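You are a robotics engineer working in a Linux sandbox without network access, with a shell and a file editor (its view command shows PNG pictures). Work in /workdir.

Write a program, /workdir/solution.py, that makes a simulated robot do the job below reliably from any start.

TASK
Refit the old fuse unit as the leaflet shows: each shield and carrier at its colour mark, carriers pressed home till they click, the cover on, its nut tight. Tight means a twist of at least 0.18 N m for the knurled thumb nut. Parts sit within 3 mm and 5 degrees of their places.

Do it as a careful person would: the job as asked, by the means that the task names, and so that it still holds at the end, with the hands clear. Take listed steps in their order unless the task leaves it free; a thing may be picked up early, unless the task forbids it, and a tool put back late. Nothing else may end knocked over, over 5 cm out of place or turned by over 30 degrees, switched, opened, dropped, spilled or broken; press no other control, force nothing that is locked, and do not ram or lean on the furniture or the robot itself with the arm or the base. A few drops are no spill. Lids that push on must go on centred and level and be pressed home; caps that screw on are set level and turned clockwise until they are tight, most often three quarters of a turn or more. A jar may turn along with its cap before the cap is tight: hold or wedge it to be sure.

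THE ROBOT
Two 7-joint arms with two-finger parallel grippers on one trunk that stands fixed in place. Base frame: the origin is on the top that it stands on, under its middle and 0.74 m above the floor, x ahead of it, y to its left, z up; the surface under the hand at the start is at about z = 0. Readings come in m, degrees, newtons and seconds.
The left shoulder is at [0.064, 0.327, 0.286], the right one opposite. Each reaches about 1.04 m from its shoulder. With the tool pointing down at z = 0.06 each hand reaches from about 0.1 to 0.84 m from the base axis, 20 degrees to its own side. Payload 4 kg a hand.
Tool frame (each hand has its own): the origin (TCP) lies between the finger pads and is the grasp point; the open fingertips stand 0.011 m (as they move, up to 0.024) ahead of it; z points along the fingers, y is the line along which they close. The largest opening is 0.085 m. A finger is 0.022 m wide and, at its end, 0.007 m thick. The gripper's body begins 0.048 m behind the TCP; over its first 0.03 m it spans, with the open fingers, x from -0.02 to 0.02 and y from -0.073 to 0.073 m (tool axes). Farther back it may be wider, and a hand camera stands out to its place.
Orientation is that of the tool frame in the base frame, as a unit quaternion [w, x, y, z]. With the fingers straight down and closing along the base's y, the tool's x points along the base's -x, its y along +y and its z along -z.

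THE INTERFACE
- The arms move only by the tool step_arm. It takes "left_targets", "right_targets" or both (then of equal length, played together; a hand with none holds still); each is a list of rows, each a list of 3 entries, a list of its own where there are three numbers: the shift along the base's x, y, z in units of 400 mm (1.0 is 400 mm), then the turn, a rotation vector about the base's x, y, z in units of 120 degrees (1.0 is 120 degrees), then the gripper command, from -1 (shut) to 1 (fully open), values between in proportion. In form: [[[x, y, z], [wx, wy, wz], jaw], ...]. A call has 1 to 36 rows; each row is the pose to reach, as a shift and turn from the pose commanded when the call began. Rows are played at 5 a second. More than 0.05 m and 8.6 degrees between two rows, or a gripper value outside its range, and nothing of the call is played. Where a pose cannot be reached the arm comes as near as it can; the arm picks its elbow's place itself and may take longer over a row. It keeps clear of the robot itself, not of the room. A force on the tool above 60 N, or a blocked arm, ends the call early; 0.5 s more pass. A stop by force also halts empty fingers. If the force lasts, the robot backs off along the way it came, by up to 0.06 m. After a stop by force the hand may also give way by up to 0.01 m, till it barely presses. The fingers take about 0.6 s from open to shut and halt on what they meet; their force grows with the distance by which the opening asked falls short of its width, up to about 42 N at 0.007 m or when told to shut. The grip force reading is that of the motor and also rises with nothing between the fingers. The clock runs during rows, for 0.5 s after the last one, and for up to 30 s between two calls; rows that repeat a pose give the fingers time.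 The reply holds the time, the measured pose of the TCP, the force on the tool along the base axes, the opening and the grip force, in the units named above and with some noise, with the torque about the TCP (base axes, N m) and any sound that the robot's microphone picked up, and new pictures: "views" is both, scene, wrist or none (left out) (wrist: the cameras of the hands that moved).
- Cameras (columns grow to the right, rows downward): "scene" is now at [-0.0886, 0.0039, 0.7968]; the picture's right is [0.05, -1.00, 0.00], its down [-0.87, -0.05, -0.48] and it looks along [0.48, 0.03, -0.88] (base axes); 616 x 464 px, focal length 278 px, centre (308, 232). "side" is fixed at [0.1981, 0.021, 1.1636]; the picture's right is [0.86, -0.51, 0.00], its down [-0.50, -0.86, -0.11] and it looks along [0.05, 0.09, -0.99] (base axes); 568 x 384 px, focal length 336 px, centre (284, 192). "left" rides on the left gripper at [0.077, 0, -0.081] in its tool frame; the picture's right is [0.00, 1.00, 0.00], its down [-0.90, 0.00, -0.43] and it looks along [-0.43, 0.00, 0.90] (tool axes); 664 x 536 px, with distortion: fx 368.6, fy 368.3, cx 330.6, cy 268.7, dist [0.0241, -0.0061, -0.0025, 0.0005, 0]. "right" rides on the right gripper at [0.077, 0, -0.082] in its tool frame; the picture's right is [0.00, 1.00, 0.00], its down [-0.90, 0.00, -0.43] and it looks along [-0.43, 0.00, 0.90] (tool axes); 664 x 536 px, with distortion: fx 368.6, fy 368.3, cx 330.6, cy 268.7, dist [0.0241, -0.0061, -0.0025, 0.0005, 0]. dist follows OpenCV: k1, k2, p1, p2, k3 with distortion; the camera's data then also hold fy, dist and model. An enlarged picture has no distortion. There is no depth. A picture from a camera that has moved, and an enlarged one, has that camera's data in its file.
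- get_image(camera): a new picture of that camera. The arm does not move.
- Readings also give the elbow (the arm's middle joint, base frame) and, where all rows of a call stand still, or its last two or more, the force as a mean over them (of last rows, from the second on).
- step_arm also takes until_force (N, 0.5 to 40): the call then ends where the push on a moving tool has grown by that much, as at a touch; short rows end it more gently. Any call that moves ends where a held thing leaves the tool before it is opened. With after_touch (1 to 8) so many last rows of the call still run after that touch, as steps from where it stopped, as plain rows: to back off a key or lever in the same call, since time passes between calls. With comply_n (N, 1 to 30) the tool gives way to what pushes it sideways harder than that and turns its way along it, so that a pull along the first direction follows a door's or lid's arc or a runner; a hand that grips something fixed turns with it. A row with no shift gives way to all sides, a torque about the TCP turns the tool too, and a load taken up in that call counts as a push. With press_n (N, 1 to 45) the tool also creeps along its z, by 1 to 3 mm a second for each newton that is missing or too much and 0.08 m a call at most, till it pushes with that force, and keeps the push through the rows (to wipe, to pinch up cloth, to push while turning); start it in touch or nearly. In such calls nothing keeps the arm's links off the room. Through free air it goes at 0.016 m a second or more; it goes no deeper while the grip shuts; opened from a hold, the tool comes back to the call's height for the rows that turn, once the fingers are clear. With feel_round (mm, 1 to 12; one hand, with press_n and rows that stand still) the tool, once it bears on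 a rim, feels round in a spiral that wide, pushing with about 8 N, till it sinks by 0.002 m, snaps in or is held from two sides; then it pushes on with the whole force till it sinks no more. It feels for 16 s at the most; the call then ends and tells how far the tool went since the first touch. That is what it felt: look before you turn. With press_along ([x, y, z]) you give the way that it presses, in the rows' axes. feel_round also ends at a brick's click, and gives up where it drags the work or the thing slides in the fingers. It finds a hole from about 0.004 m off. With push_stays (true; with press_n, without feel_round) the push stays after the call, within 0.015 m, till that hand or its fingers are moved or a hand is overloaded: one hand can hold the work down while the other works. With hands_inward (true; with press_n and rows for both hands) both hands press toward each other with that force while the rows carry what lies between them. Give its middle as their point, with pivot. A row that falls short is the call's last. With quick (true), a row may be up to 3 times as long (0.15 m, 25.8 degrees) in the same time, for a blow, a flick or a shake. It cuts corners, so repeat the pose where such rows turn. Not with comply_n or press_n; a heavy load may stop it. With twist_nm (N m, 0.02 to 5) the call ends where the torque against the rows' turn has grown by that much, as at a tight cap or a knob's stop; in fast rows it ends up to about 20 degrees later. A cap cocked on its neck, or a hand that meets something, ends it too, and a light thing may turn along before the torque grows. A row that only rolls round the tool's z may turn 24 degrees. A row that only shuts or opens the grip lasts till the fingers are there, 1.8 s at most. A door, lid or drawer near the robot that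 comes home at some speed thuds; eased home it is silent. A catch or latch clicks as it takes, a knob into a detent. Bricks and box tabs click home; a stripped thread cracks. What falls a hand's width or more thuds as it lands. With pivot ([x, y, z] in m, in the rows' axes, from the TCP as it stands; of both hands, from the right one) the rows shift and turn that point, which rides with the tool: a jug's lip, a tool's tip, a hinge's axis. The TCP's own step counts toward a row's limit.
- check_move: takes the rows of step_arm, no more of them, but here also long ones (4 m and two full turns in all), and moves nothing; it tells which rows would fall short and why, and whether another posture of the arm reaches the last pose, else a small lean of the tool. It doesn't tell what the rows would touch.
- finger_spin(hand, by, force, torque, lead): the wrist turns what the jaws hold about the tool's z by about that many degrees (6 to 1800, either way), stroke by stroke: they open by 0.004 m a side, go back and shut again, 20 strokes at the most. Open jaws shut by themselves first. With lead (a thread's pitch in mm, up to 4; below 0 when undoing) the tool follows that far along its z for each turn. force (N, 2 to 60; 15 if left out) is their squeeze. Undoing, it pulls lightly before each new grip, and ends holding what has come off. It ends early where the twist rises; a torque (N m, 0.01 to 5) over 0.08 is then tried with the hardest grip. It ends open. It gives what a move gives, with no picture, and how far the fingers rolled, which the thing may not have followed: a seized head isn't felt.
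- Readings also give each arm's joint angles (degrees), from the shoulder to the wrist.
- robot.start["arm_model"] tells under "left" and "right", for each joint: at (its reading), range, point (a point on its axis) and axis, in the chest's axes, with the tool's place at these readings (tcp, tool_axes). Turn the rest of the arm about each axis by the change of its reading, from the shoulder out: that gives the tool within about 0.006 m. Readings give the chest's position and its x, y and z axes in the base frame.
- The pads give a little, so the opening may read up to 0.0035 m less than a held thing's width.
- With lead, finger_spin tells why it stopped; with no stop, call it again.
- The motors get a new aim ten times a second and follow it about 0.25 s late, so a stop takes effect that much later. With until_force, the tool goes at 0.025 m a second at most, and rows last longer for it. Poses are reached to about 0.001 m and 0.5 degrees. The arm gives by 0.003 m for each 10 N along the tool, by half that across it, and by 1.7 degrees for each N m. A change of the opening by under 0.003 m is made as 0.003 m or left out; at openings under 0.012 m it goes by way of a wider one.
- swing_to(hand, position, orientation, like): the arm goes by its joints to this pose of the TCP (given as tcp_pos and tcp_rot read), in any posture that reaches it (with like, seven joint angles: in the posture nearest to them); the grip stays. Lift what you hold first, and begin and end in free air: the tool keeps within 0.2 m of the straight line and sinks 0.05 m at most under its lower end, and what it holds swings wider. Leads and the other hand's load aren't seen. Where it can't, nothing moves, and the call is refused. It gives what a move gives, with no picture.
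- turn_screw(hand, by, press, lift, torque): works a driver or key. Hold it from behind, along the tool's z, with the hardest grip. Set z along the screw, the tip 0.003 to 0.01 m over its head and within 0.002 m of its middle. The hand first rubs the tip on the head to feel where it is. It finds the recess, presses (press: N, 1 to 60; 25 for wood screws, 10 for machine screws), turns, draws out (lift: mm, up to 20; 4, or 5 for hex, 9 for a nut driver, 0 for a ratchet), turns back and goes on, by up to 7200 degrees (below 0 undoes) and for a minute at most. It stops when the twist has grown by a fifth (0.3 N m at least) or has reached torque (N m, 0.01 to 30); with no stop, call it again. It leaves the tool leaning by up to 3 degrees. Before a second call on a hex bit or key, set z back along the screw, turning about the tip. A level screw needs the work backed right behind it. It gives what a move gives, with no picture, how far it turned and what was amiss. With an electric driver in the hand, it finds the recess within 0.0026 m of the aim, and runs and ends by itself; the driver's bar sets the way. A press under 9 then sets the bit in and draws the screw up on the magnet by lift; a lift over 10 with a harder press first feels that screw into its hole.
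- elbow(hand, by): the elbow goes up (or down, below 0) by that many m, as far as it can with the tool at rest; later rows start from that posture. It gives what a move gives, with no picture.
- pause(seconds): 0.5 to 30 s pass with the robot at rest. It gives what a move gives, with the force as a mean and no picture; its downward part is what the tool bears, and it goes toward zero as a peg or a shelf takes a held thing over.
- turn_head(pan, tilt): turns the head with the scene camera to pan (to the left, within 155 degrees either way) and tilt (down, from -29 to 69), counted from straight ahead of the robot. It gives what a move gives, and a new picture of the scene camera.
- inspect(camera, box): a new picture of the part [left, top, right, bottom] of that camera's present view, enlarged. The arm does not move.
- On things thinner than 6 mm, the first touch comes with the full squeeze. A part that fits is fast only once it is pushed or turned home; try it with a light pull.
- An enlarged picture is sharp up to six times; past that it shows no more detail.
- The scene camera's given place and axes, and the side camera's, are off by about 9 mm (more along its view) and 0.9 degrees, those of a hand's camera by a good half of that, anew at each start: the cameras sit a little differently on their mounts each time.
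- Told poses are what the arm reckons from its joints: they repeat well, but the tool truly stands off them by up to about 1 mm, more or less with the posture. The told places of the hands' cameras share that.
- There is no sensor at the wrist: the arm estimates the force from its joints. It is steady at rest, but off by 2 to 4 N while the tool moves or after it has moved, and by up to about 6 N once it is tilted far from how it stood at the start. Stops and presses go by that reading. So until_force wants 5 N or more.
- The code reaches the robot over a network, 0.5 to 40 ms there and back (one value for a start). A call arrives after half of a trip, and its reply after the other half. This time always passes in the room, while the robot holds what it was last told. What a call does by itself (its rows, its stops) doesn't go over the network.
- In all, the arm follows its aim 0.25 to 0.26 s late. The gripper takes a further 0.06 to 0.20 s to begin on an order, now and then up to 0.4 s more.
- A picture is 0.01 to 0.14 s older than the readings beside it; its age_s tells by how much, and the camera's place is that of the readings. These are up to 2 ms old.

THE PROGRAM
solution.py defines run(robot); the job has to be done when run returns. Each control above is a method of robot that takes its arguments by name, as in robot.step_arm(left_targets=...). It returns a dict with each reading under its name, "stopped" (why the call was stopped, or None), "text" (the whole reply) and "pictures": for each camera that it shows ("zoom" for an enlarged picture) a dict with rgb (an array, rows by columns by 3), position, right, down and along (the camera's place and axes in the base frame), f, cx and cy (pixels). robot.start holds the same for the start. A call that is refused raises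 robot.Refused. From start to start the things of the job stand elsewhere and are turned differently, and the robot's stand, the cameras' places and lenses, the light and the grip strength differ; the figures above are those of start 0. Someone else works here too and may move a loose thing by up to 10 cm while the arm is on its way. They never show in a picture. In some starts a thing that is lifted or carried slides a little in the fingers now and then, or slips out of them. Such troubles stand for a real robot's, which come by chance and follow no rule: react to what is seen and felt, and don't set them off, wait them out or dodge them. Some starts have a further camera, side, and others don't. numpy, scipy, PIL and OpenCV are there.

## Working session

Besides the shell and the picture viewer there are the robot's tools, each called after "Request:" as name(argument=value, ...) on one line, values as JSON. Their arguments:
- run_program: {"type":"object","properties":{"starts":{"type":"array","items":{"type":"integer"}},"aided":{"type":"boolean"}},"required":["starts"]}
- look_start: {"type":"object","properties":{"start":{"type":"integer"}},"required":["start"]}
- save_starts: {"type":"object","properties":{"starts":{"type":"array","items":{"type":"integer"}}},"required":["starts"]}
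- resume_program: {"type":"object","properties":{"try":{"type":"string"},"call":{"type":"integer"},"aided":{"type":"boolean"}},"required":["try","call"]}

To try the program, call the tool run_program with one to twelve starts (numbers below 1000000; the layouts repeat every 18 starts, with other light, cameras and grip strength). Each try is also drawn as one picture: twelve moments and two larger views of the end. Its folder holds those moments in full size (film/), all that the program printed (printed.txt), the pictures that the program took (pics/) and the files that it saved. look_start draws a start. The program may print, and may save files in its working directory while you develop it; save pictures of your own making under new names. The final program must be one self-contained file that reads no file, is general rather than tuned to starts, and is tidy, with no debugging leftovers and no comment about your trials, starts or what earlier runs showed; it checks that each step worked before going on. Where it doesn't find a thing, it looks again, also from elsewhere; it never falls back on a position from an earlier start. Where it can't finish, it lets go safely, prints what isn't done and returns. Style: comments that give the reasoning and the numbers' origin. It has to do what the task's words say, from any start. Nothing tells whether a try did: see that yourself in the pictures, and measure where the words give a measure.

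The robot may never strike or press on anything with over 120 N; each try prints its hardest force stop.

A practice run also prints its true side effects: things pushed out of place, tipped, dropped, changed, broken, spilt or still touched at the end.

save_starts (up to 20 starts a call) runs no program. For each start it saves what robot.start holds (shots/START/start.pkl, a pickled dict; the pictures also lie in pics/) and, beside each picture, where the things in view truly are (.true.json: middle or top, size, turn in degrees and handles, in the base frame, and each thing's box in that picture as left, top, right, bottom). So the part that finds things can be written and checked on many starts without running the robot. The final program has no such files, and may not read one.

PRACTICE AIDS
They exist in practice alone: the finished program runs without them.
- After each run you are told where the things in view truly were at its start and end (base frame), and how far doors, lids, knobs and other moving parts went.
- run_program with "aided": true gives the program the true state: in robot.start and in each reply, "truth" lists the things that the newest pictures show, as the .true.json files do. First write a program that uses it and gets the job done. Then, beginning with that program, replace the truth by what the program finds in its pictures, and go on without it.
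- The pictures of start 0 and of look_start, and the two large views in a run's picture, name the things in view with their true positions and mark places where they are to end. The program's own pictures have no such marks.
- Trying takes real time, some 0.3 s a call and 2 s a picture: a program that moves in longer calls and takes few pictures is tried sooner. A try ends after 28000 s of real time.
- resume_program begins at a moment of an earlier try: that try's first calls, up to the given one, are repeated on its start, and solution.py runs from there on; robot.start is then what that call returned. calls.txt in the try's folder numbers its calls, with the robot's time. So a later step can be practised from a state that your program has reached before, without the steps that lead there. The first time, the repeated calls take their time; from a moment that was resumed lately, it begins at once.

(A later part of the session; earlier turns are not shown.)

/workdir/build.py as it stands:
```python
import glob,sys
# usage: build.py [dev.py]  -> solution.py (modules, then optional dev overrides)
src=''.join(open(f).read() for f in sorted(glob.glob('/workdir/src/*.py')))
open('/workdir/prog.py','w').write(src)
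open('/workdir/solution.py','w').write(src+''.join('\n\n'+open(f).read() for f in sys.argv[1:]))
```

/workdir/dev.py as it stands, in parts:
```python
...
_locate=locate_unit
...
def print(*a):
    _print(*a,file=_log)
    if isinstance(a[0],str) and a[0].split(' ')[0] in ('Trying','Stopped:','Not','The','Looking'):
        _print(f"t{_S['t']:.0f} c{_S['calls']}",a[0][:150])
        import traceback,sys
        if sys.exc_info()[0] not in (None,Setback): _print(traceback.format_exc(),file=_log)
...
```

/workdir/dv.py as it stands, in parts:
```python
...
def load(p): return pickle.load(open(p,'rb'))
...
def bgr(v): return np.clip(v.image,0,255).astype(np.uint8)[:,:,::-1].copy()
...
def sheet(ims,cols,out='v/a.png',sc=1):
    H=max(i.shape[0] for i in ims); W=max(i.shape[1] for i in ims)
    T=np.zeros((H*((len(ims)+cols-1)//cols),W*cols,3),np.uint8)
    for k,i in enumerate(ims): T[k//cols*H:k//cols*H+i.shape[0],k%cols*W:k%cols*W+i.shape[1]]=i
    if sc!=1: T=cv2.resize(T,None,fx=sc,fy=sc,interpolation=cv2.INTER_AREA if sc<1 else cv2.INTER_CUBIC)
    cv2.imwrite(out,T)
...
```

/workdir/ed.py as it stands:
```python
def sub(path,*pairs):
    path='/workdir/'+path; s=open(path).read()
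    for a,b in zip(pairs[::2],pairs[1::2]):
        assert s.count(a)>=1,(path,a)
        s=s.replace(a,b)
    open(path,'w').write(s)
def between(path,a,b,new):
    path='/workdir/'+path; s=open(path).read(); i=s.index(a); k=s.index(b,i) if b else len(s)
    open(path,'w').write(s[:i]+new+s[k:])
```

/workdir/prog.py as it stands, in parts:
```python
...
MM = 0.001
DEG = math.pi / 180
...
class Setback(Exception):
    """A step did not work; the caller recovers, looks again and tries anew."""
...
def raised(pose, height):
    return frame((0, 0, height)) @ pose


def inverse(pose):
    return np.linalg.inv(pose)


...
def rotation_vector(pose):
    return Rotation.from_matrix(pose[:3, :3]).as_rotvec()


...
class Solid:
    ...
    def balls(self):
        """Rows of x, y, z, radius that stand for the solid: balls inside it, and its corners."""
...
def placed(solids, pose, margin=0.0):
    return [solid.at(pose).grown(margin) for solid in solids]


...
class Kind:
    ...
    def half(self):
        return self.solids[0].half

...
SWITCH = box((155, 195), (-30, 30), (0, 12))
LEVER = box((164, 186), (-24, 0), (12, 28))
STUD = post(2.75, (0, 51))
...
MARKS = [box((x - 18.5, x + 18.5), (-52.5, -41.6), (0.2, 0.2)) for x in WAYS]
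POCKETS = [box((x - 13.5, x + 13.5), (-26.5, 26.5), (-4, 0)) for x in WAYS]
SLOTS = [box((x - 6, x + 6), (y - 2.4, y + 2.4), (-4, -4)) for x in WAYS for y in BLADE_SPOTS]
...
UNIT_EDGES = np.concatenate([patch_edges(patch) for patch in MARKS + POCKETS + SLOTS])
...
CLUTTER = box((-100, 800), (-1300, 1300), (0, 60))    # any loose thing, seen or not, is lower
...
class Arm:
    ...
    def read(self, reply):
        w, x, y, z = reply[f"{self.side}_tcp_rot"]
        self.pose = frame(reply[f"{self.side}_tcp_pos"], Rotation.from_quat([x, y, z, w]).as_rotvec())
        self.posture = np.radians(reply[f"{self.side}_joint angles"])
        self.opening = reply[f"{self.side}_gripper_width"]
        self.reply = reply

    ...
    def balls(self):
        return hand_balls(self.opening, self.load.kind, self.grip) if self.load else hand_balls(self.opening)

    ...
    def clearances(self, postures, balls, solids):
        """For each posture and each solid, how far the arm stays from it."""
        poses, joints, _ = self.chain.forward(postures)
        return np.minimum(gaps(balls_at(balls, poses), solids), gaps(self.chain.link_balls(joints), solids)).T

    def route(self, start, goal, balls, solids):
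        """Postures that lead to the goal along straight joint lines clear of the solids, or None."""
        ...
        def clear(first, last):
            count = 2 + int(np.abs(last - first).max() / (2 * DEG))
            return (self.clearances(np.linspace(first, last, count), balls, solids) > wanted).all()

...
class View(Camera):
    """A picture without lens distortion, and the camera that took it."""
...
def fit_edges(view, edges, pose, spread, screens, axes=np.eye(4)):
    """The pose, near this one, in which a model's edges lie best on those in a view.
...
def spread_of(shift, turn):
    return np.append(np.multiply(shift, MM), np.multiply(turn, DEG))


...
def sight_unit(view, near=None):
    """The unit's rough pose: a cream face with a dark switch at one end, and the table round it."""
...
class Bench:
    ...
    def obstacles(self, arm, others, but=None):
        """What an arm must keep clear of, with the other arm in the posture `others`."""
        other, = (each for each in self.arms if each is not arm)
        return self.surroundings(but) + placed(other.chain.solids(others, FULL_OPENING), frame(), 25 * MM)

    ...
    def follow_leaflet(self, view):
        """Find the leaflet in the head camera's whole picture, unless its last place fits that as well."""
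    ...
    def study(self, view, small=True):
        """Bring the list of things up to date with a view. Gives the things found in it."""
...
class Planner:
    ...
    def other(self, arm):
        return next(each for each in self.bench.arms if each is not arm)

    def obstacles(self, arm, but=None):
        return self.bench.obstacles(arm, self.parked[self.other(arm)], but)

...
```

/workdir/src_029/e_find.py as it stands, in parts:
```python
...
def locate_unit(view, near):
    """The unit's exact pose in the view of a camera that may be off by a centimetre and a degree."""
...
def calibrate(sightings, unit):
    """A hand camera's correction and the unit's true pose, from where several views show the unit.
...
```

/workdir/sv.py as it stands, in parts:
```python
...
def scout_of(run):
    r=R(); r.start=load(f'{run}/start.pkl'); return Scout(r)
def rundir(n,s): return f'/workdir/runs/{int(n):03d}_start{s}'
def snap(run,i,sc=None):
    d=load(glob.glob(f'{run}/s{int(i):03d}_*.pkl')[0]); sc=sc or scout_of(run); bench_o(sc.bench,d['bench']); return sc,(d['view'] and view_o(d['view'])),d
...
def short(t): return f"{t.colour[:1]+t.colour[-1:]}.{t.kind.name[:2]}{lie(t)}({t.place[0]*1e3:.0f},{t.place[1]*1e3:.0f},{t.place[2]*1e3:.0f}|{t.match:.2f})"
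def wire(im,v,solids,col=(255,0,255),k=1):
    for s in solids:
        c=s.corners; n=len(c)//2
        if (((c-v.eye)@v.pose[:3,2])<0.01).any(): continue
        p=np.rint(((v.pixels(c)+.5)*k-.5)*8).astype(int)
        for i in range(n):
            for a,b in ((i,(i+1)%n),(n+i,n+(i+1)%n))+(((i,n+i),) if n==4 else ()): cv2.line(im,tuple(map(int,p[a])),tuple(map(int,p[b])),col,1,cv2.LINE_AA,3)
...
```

View /workdir/v/a.png

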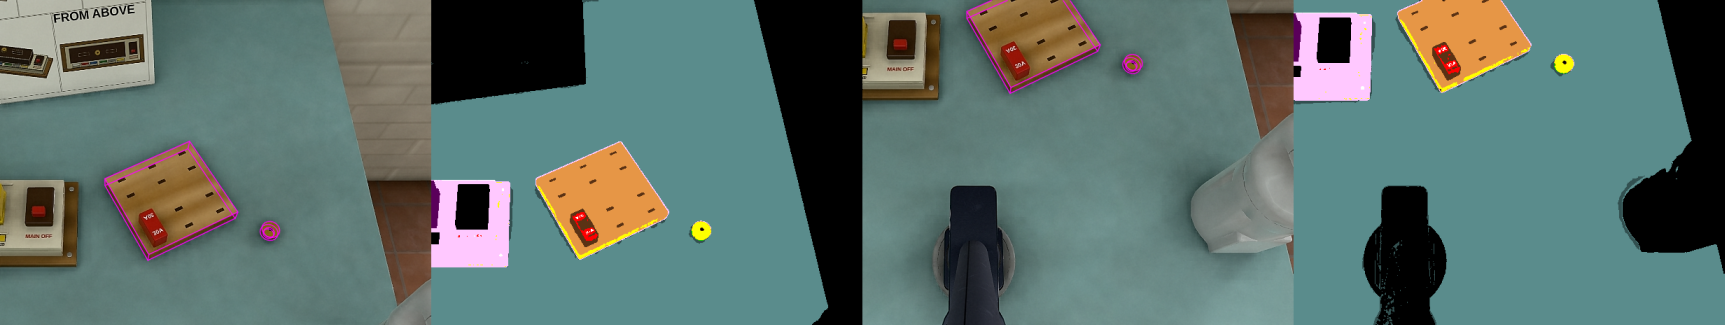

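```bash
cd /workdir; export OMP_NUM_THREADS=1 OPENBLAS_NUM_THREADS=1; grep -h "^calib" runs/02[0178]_start*/log.txt | awk '{gsub(/[][]/," "); print $2,$3,$4,$5,$6,$7,$8,$9}' | python3 -c "
import sys,numpy as np
A=np.array([[float(x) for x in l.split()[2:]] for l in sys.stdin]); print(len(A),A.std(0).round(1),np.abs(A).max(0)); print(A[np.argsort(-np.abs(A[:,3]))[:6]])"
grep -l "cannot be made out" runs/02[0178]_start*/log.txt
cat > t27.py <<'E'
from sv import *
run=rundir(sys.argv[1],sys.argv[2]); ims=[]
for f in sorted(glob.glob(run+'/s*_locate.pkl')):
    i=int(os.path.basename(f)[1:4]); sc,v,d=snap(run,i); near=sc.bench.unit
    p0=sight_unit(v,near); pose=p0; out=[]
    for spread in (spread_of((3, 3, 8), (0.3, 0.3, 1)), spread_of((3, 3, 8), (0.9, 0.9, 1)))+(spread_of((3, 3, 8), (0.9, 0.9, 1)),)*2:
        pose, share = fit_edges(v, UNIT_EDGES, pose, spread, lambda at: placed([STUD, SWITCH, LEVER], at, MM)); out.append(f'{(pose[:3,3]*1e3).round(1)}{np.degrees(rotation_vector(inverse(near)@pose)).round(1)} {share:.2f}')
        if len(out)==2: P=pose
    print(i,(v.eye*1e3).round(),(p0[:3,3]*1e3).round(1),' | '.join(out))
    im=bgr(v); wire(im,v,placed(MARKS+POCKETS+SLOTS,P)); ims.append(cv2.resize(im,(664,536)))
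sheet(ims[1:5],2,sc=1)
E
python3 t27.py 30 45
```

```text
72 [3.2 3.2 5.4 3.2 2.9 2.3] [ 8.3  7.7 12.9  7.2  6.9  5.4]
[[ -2.1  -3.  -11.8  -7.2   0.3   5.1]
 [ -3.3   7.6   4.7   5.8  -3.8  -0.9]
 [ -1.6  -1.1  -3.1   5.6   2.1   0.3]
 [ -0.7  -2.5  -2.4  -5.6   1.2   0.1]
 [ -4.8   1.8   0.8  -5.6   3.3   0.9]
 [  3.2  -5.2  -4.5  -5.5   0.7  -1.4]]
runs/027_start22/log.txt
1 [-90.   0. 796.] [282. 262.  42.] [288.  262.3  34.4][-0.2 -0.7 -0.1] 1.00 | [287.7 262.1  35. ][-0.3 -0.9 -0.2] 1.00 | [287.6 262.1  35. ][-0.3 -0.9 -0.2] 1.00 | [287.6 262.1  35. ][-0.3 -0.9 -0.2] 1.00
2 [350. 260. 324.] [300. 280.  42.] [294.9 273.3  28.8][ 0.4  0.  -0.3] 1.00 | [294.8 273.2  28.9][ 0.8  0.1 -0.3] 1.00 | [294.8 273.2  28.9][ 0.8  0.1 -0.3] 1.00 | [294.8 273.2  28.9][ 0.8  0.1 -0.3] 1.00
3 [281. 134. 226.] [294. 278.  42.] [295.3 275.8  35.9][ 0.3  3.2 -1. ] 0.40 | [294.4 276.6  31.3][ 1.2  3.6 -0.8] 0.57 | [294.1 276.4  27.8][ 0.3 -0.5 -0.3] 0.99 | [294.1 276.3  27.8][ 0.3 -0.5 -0.3] 0.99
4 [280. 386. 226.] [296. 294.  42.] [297.5 289.6  35.7][ 0.3 -2.1 -0. ] 0.28 | [297.1 289.2  33. ][-0.4 -3.8  0.1] 0.31 | [297.1 289.2  32.5][-1.6 -4.2  0. ] 0.30 | [297.1 289.2  32.2][-2.8 -4.4 -0. ] 0.29
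5 [210. 260. 324.] [292. 282.  42.] [295.8 275.9  28.4][-0.3 -0.2 -0.3] 1.00 | [295.7 275.9  28.5][-0.5 -0.2 -0.3] 1.00 | [295.7 275.9  28.5][-0.5 -0.2 -0.3] 1.00 | [295.7 275.9  28.5][-0.5 -0.2 -0.3] 1.00
6 [295. 402. 225.] [297.4 277.9  41.9] [295.9 269.8  35.3][-0.2 -0.2  0.1] 0.98 | [295.9 269.8  35.3][-0.3 -0.2  0.1] 0.98 | [295.9 269.8  35.3][-0.3 -0.2  0.1] 0.98 | [295.9 269.8  35.3][-0.3 -0.2  0.1] 0.98
7 [365. 276. 323.] [293.4 275.9  41.9] [290.  273.6  35.8][0.2 0.1 0.1] 0.99 | [290.  273.6  35.8][0.3 0.1 0.1] 0.99 | [290.  273.6  35.8][0.4 0.1 0.1] 0.99 | [290.  273.6  35.8][0.4 0.1 0.1] 0.99
8 [296. 150. 226.] [293.4 273.9  41.9] [293.  279.4  35.2][ 0.2 -0.1  0.1] 0.99 | [293.  279.4  35.3][ 0.3 -0.1  0.1] 0.99 | [293.  279.4  35.3][ 0.3 -0.1  0.1] 0.99 | [293.  279.4  35.3][ 0.3 -0.1  0.1] 0.99
```

View /workdir/v/a.png

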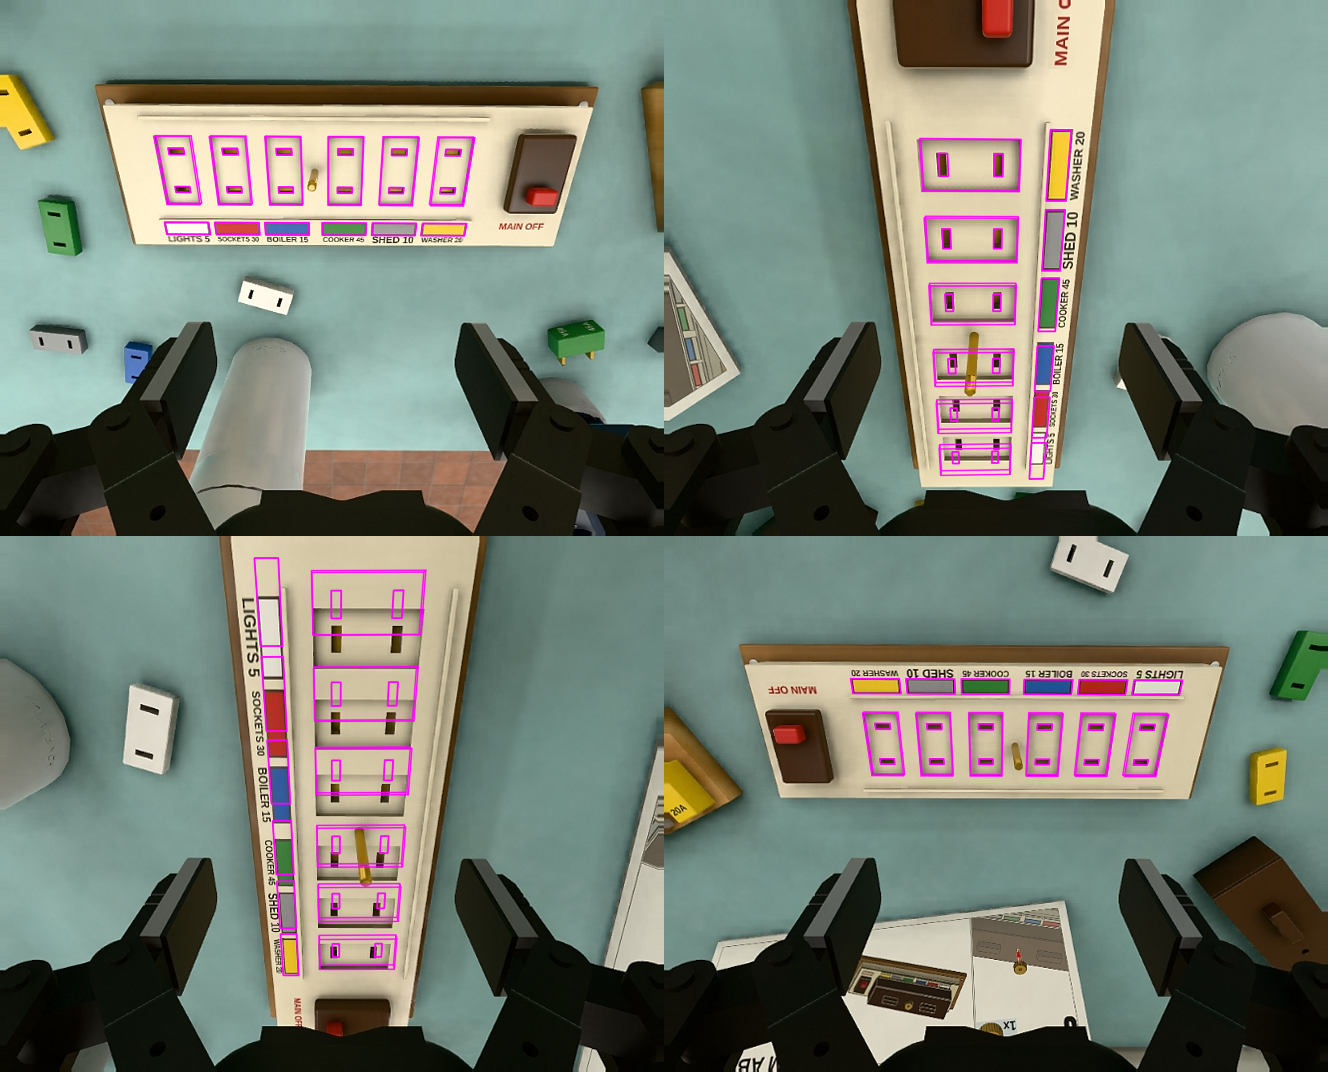

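```bash
cd /workdir; export OMP_NUM_THREADS=1 OPENBLAS_NUM_THREADS=1; python3 - <<'E'
from ed import *
between('src/e_find.py','''    pose = sight_unit(view, near)
    if pose is None:
        raise Setback("the unit is not in view")''','''def calibrate(''','''    # An error along the view changes the unit's size in the picture, so several heights are tried.
    for height in (0, -8, 8, -16, 16):
        pose = sight_unit(view, raised(near, height * MM))
        if pose is None:
            continue
        for tilt in (0.3, 0.9, 0.9):
            pose, share = fit_edges(view, UNIT_EDGES, pose, spread_of((3, 3, 8), (tilt, tilt, 1)),
                                    lambda at: placed([STUD, SWITCH, LEVER], at, MM))
        # A true fit takes in nearly all edges; one that is a pocket's width off at one end, about half.
        if share > 0.75:
            return pose
    raise Setback("the unit cannot be made out")


''')
E
python3 build.py; cat > t28.py <<'E'
from sv import *
G=locate_unit.__globals__; fe=G['fit_edges']; L=[]
def fe2(*a,**k): r=fe(*a,**k); L.append(r[1]); return r
G['fit_edges']=fe2; S=[]
for run in [r for n in sys.argv[1:] for r in sorted(glob.glob(f'/workdir/runs/{int(n):03d}_start*'))]:
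    sc=scout_of(run); out=[]
    for f in sorted(glob.glob(run+'/s*_locate.pkl')):
        i=int(os.path.basename(f)[1:4]); _,v,d=snap(run,i,sc); L.clear()
        try: P=locate_unit(v,sc.bench.unit); out.append(f'{L[-1]:.2f}'+'*'*(len(L)//3-1)); S.append(L[-1])
        except Setback: out.append('FAIL'+str(np.round(L[2::3],2)))
    if any('*' in o or 'F' in o or float(o[:4])<.93 for o in out): print(run[-11:],*out)
print(len(S),np.sort(S)[:8].round(2))
E
timeout 560 python3 t28.py 20 21 27 28 30
cat > solution.py <<'E'
import pickle
def run(robot):
    pickle.dump(robot.start,open('state.pkl','wb'))
    pickle.dump(robot.get_image(camera='scene'),open('scene.pkl','wb'))
    print(robot.start['right_joint angles'],robot.start['left_joint angles'],robot.start['right_tcp_pos'])
E
sed -n 100,119p runs/029_start45/calls.txt | tr '\n' '|'
```

```text
027_start22 0.99 0.91 0.99 0.99* 1.00 1.00 0.99 0.98
030_start45 1.00 1.00 0.99 1.00* 1.00 0.98 0.99 0.99
261 [0.91 0.97 0.97 0.97 0.97 0.97 0.97 0.97]
100 209.3 s get_image|101 210.8 s step_arm|102 210.8 s get_image|103 215.9 s swing_to|104 217.4 s swing_to|105 219.0 s swing_to|106 221.4 s swing_to|107 221.4 s get_image|108 222.4 s step_arm|109 226.1 s step_arm|110 227.0 s step_arm|111 227.9 s step_arm|112 228.8 s step_arm|113 230.0 s step_arm|114 231.3 s step_arm|115 232.8 s step_arm|116 234.3 s step_arm|117 234.3 s get_image|118 236.2 s step_arm|119 237.5 s get_image|
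```

Request:
resume_program(try="runs/029_start45", call=118)

```text
start 45: the program ran to its end; ended at 236 s after 1 calls; force stops 0; side effects: none; picture: runs/031_start45/film.png
truly, at the start (base frame, m): fuse shield middle [0.162, 0.329, 0.006], turned 162.0 degrees; fuse shield middle [0.339, 0.654, 0.006], turned -129.0 degrees; fuse shield middle [0.072, 0.48, 0.006], turned 78.0 degrees; fuse shield middle [0.236, 0.517, 0.006], turned -98.0 degrees; fuse shield middle [0.106, 0.56, 0.006], turned 172.0 degrees; fuse shield middle [0.335, 0.52, 0.006], turned -74.0 degrees; fuse cover middle [0.526, 0.6, 0.029], turned -136.0 degrees; fuse carrier middle [0.364, -0.071, 0.026], turned -63.0 degrees; fuse carrier middle [0.267, -0.06, 0.026], turned -63.0 degrees; fuse carrier middle [0.387, -0.118, 0.026], turned -63.0 degrees; fuse carrier middle [0.104, -0.005, 0.011], turned -164.0 degrees; fuse carrier middle [0.116, -0.119, 0.011], turned -10.0 degrees; fuse carrier middle [0.34, -0.024, 0.026], turned -63.0 degrees; knurled thumb nut middle [0.273, -0.234, 0.008], turned -156.0 degrees; carrier holder middle [0.327, -0.089, 0.011], turned -63.0 degrees; fuse unit leaflet middle [0.616, 0.146, 0.133], turned -81.0 degrees
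truly, at the end (base frame, m): fuse shield middle [0.42, 0.18, 0.006], turned 0.0 degrees; fuse shield middle [0.339, 0.654, 0.006], turned -129.0 degrees; fuse shield middle [0.072, 0.48, 0.006], turned 78.0 degrees; fuse shield middle [0.236, 0.517, 0.006], turned -98.0 degrees; fuse shield middle [0.106, 0.56, 0.006], turned 172.0 degrees; fuse shield middle [0.295, 0.167, 0.044], turned -91.0 degrees; fuse cover middle [0.526, 0.6, 0.029], turned -136.0 degrees; fuse carrier middle [0.364, -0.071, 0.026], turned -63.0 degrees; fuse carrier middle [0.267, -0.06, 0.026], turned -63.0 degrees; fuse carrier middle [0.387, -0.118, 0.026], turned -63.0 degrees; fuse carrier middle [0.104, -0.005, 0.011], turned -164.0 degrees; fuse carrier middle [0.116, -0.119, 0.011], turned -10.0 degrees; fuse carrier middle [0.34, -0.024, 0.026], turned -63.0 degrees; knurled thumb nut middle [0.273, -0.234, 0.008], turned -156.0 degrees; fuse unit leaflet middle [0.616, 0.146, 0.133], turned -81.0 degrees; carrier holder middle [0.327, -0.089, 0.011], turned -63.0 degrees
[52.1, 50.9, -29.5, 81.8, -117.8, -59.0, 72.1] [-83.6, 8.2, 6.2, 91.6, -1.0, 80.4, -0.3] [0.4135, 0.1803, 0.1035]
```

```bash
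cd /workdir; export OMP_NUM_THREADS=1 OPENBLAS_NUM_THREADS=1; python3 build.py; cat > t29.py <<'E'
from sv import *
import time
sc,v,d=snap(rundir(30,45),37); b=sc.bench; p=sc.planner
st=load('runs/031_start45/state.pkl'); pic=load('runs/031_start45/scene.pkl')['pictures']['scene']
for a in b.arms: a.read(st)
print('leaflet',b.leaflet[:3,3]*1e3)
V=View(pic,d['head']); b.follow_leaflet(V); print('leaflet',b.leaflet[:3,3]*1e3); print([short(t) for t in b.study(V,small=False)])
arm=b.arms[1]
S=b.obstacles(arm,p.parked[p.other(arm)])+[CLUTTER]
C=arm.clearances(np.array([arm.posture,p.parked[arm]]),arm.balls(),S)
for r in C:
    for i in np.argsort(r)[:4]: print(round(r[i]*1e3,1),(S[i].pose[:3,3]*1e3).round(),(S[i].half*1e3).round(),end=' | ')
    print()
t0=time.time(); r=arm.route(arm.posture,p.parked[arm],arm.balls(),S); print(r and [np.degrees(q).round() for q in r],time.time()-t0)
for s in range(12):
    g=np.random.default_rng(s); q=arm.posture+g.normal(0,.3*DEG,7); t0=time.time()
    r=arm.route(q,p.parked[arm],arm.balls(),S); print(r and len(r),round(time.time()-t0,1),end='; ')
E
python3 t29.py
```

```text
leaflet [523.26 129.32   5.92]
leaflet [523.26 129.32   5.92]
['.hoF(328,-89,10|0.77)', '.coF(529,602,21|0.81)']
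21.3 [350.   0.  30.] [ 450. 1300.   30.] | 31.2 [327. -90.  10.] [76. 71. 12.] | 31.2 [584. 138. 139.] [ 17. 225. 162.] | 32.7 [288. 250.   6.] [197.  70.   6.] | 
85.1 [  60. -330.  268.] [70. 70. 74.] | 135.6 [  60. -330.  100.] [ 55.  55. 106.] | 184.5 [350.   0.  30.] [ 450. 1300.   30.] | 186.5 [-115.    0.  800.] [91. 96. 86.] | 
None 1.3690085411071777
None 1.4; None 1.3; None 1.3; None 1.3; None 1.3; None 1.4; None 1.4; None 1.3; None 1.3; None 1.2; None 1.2; None 1.2; 
```

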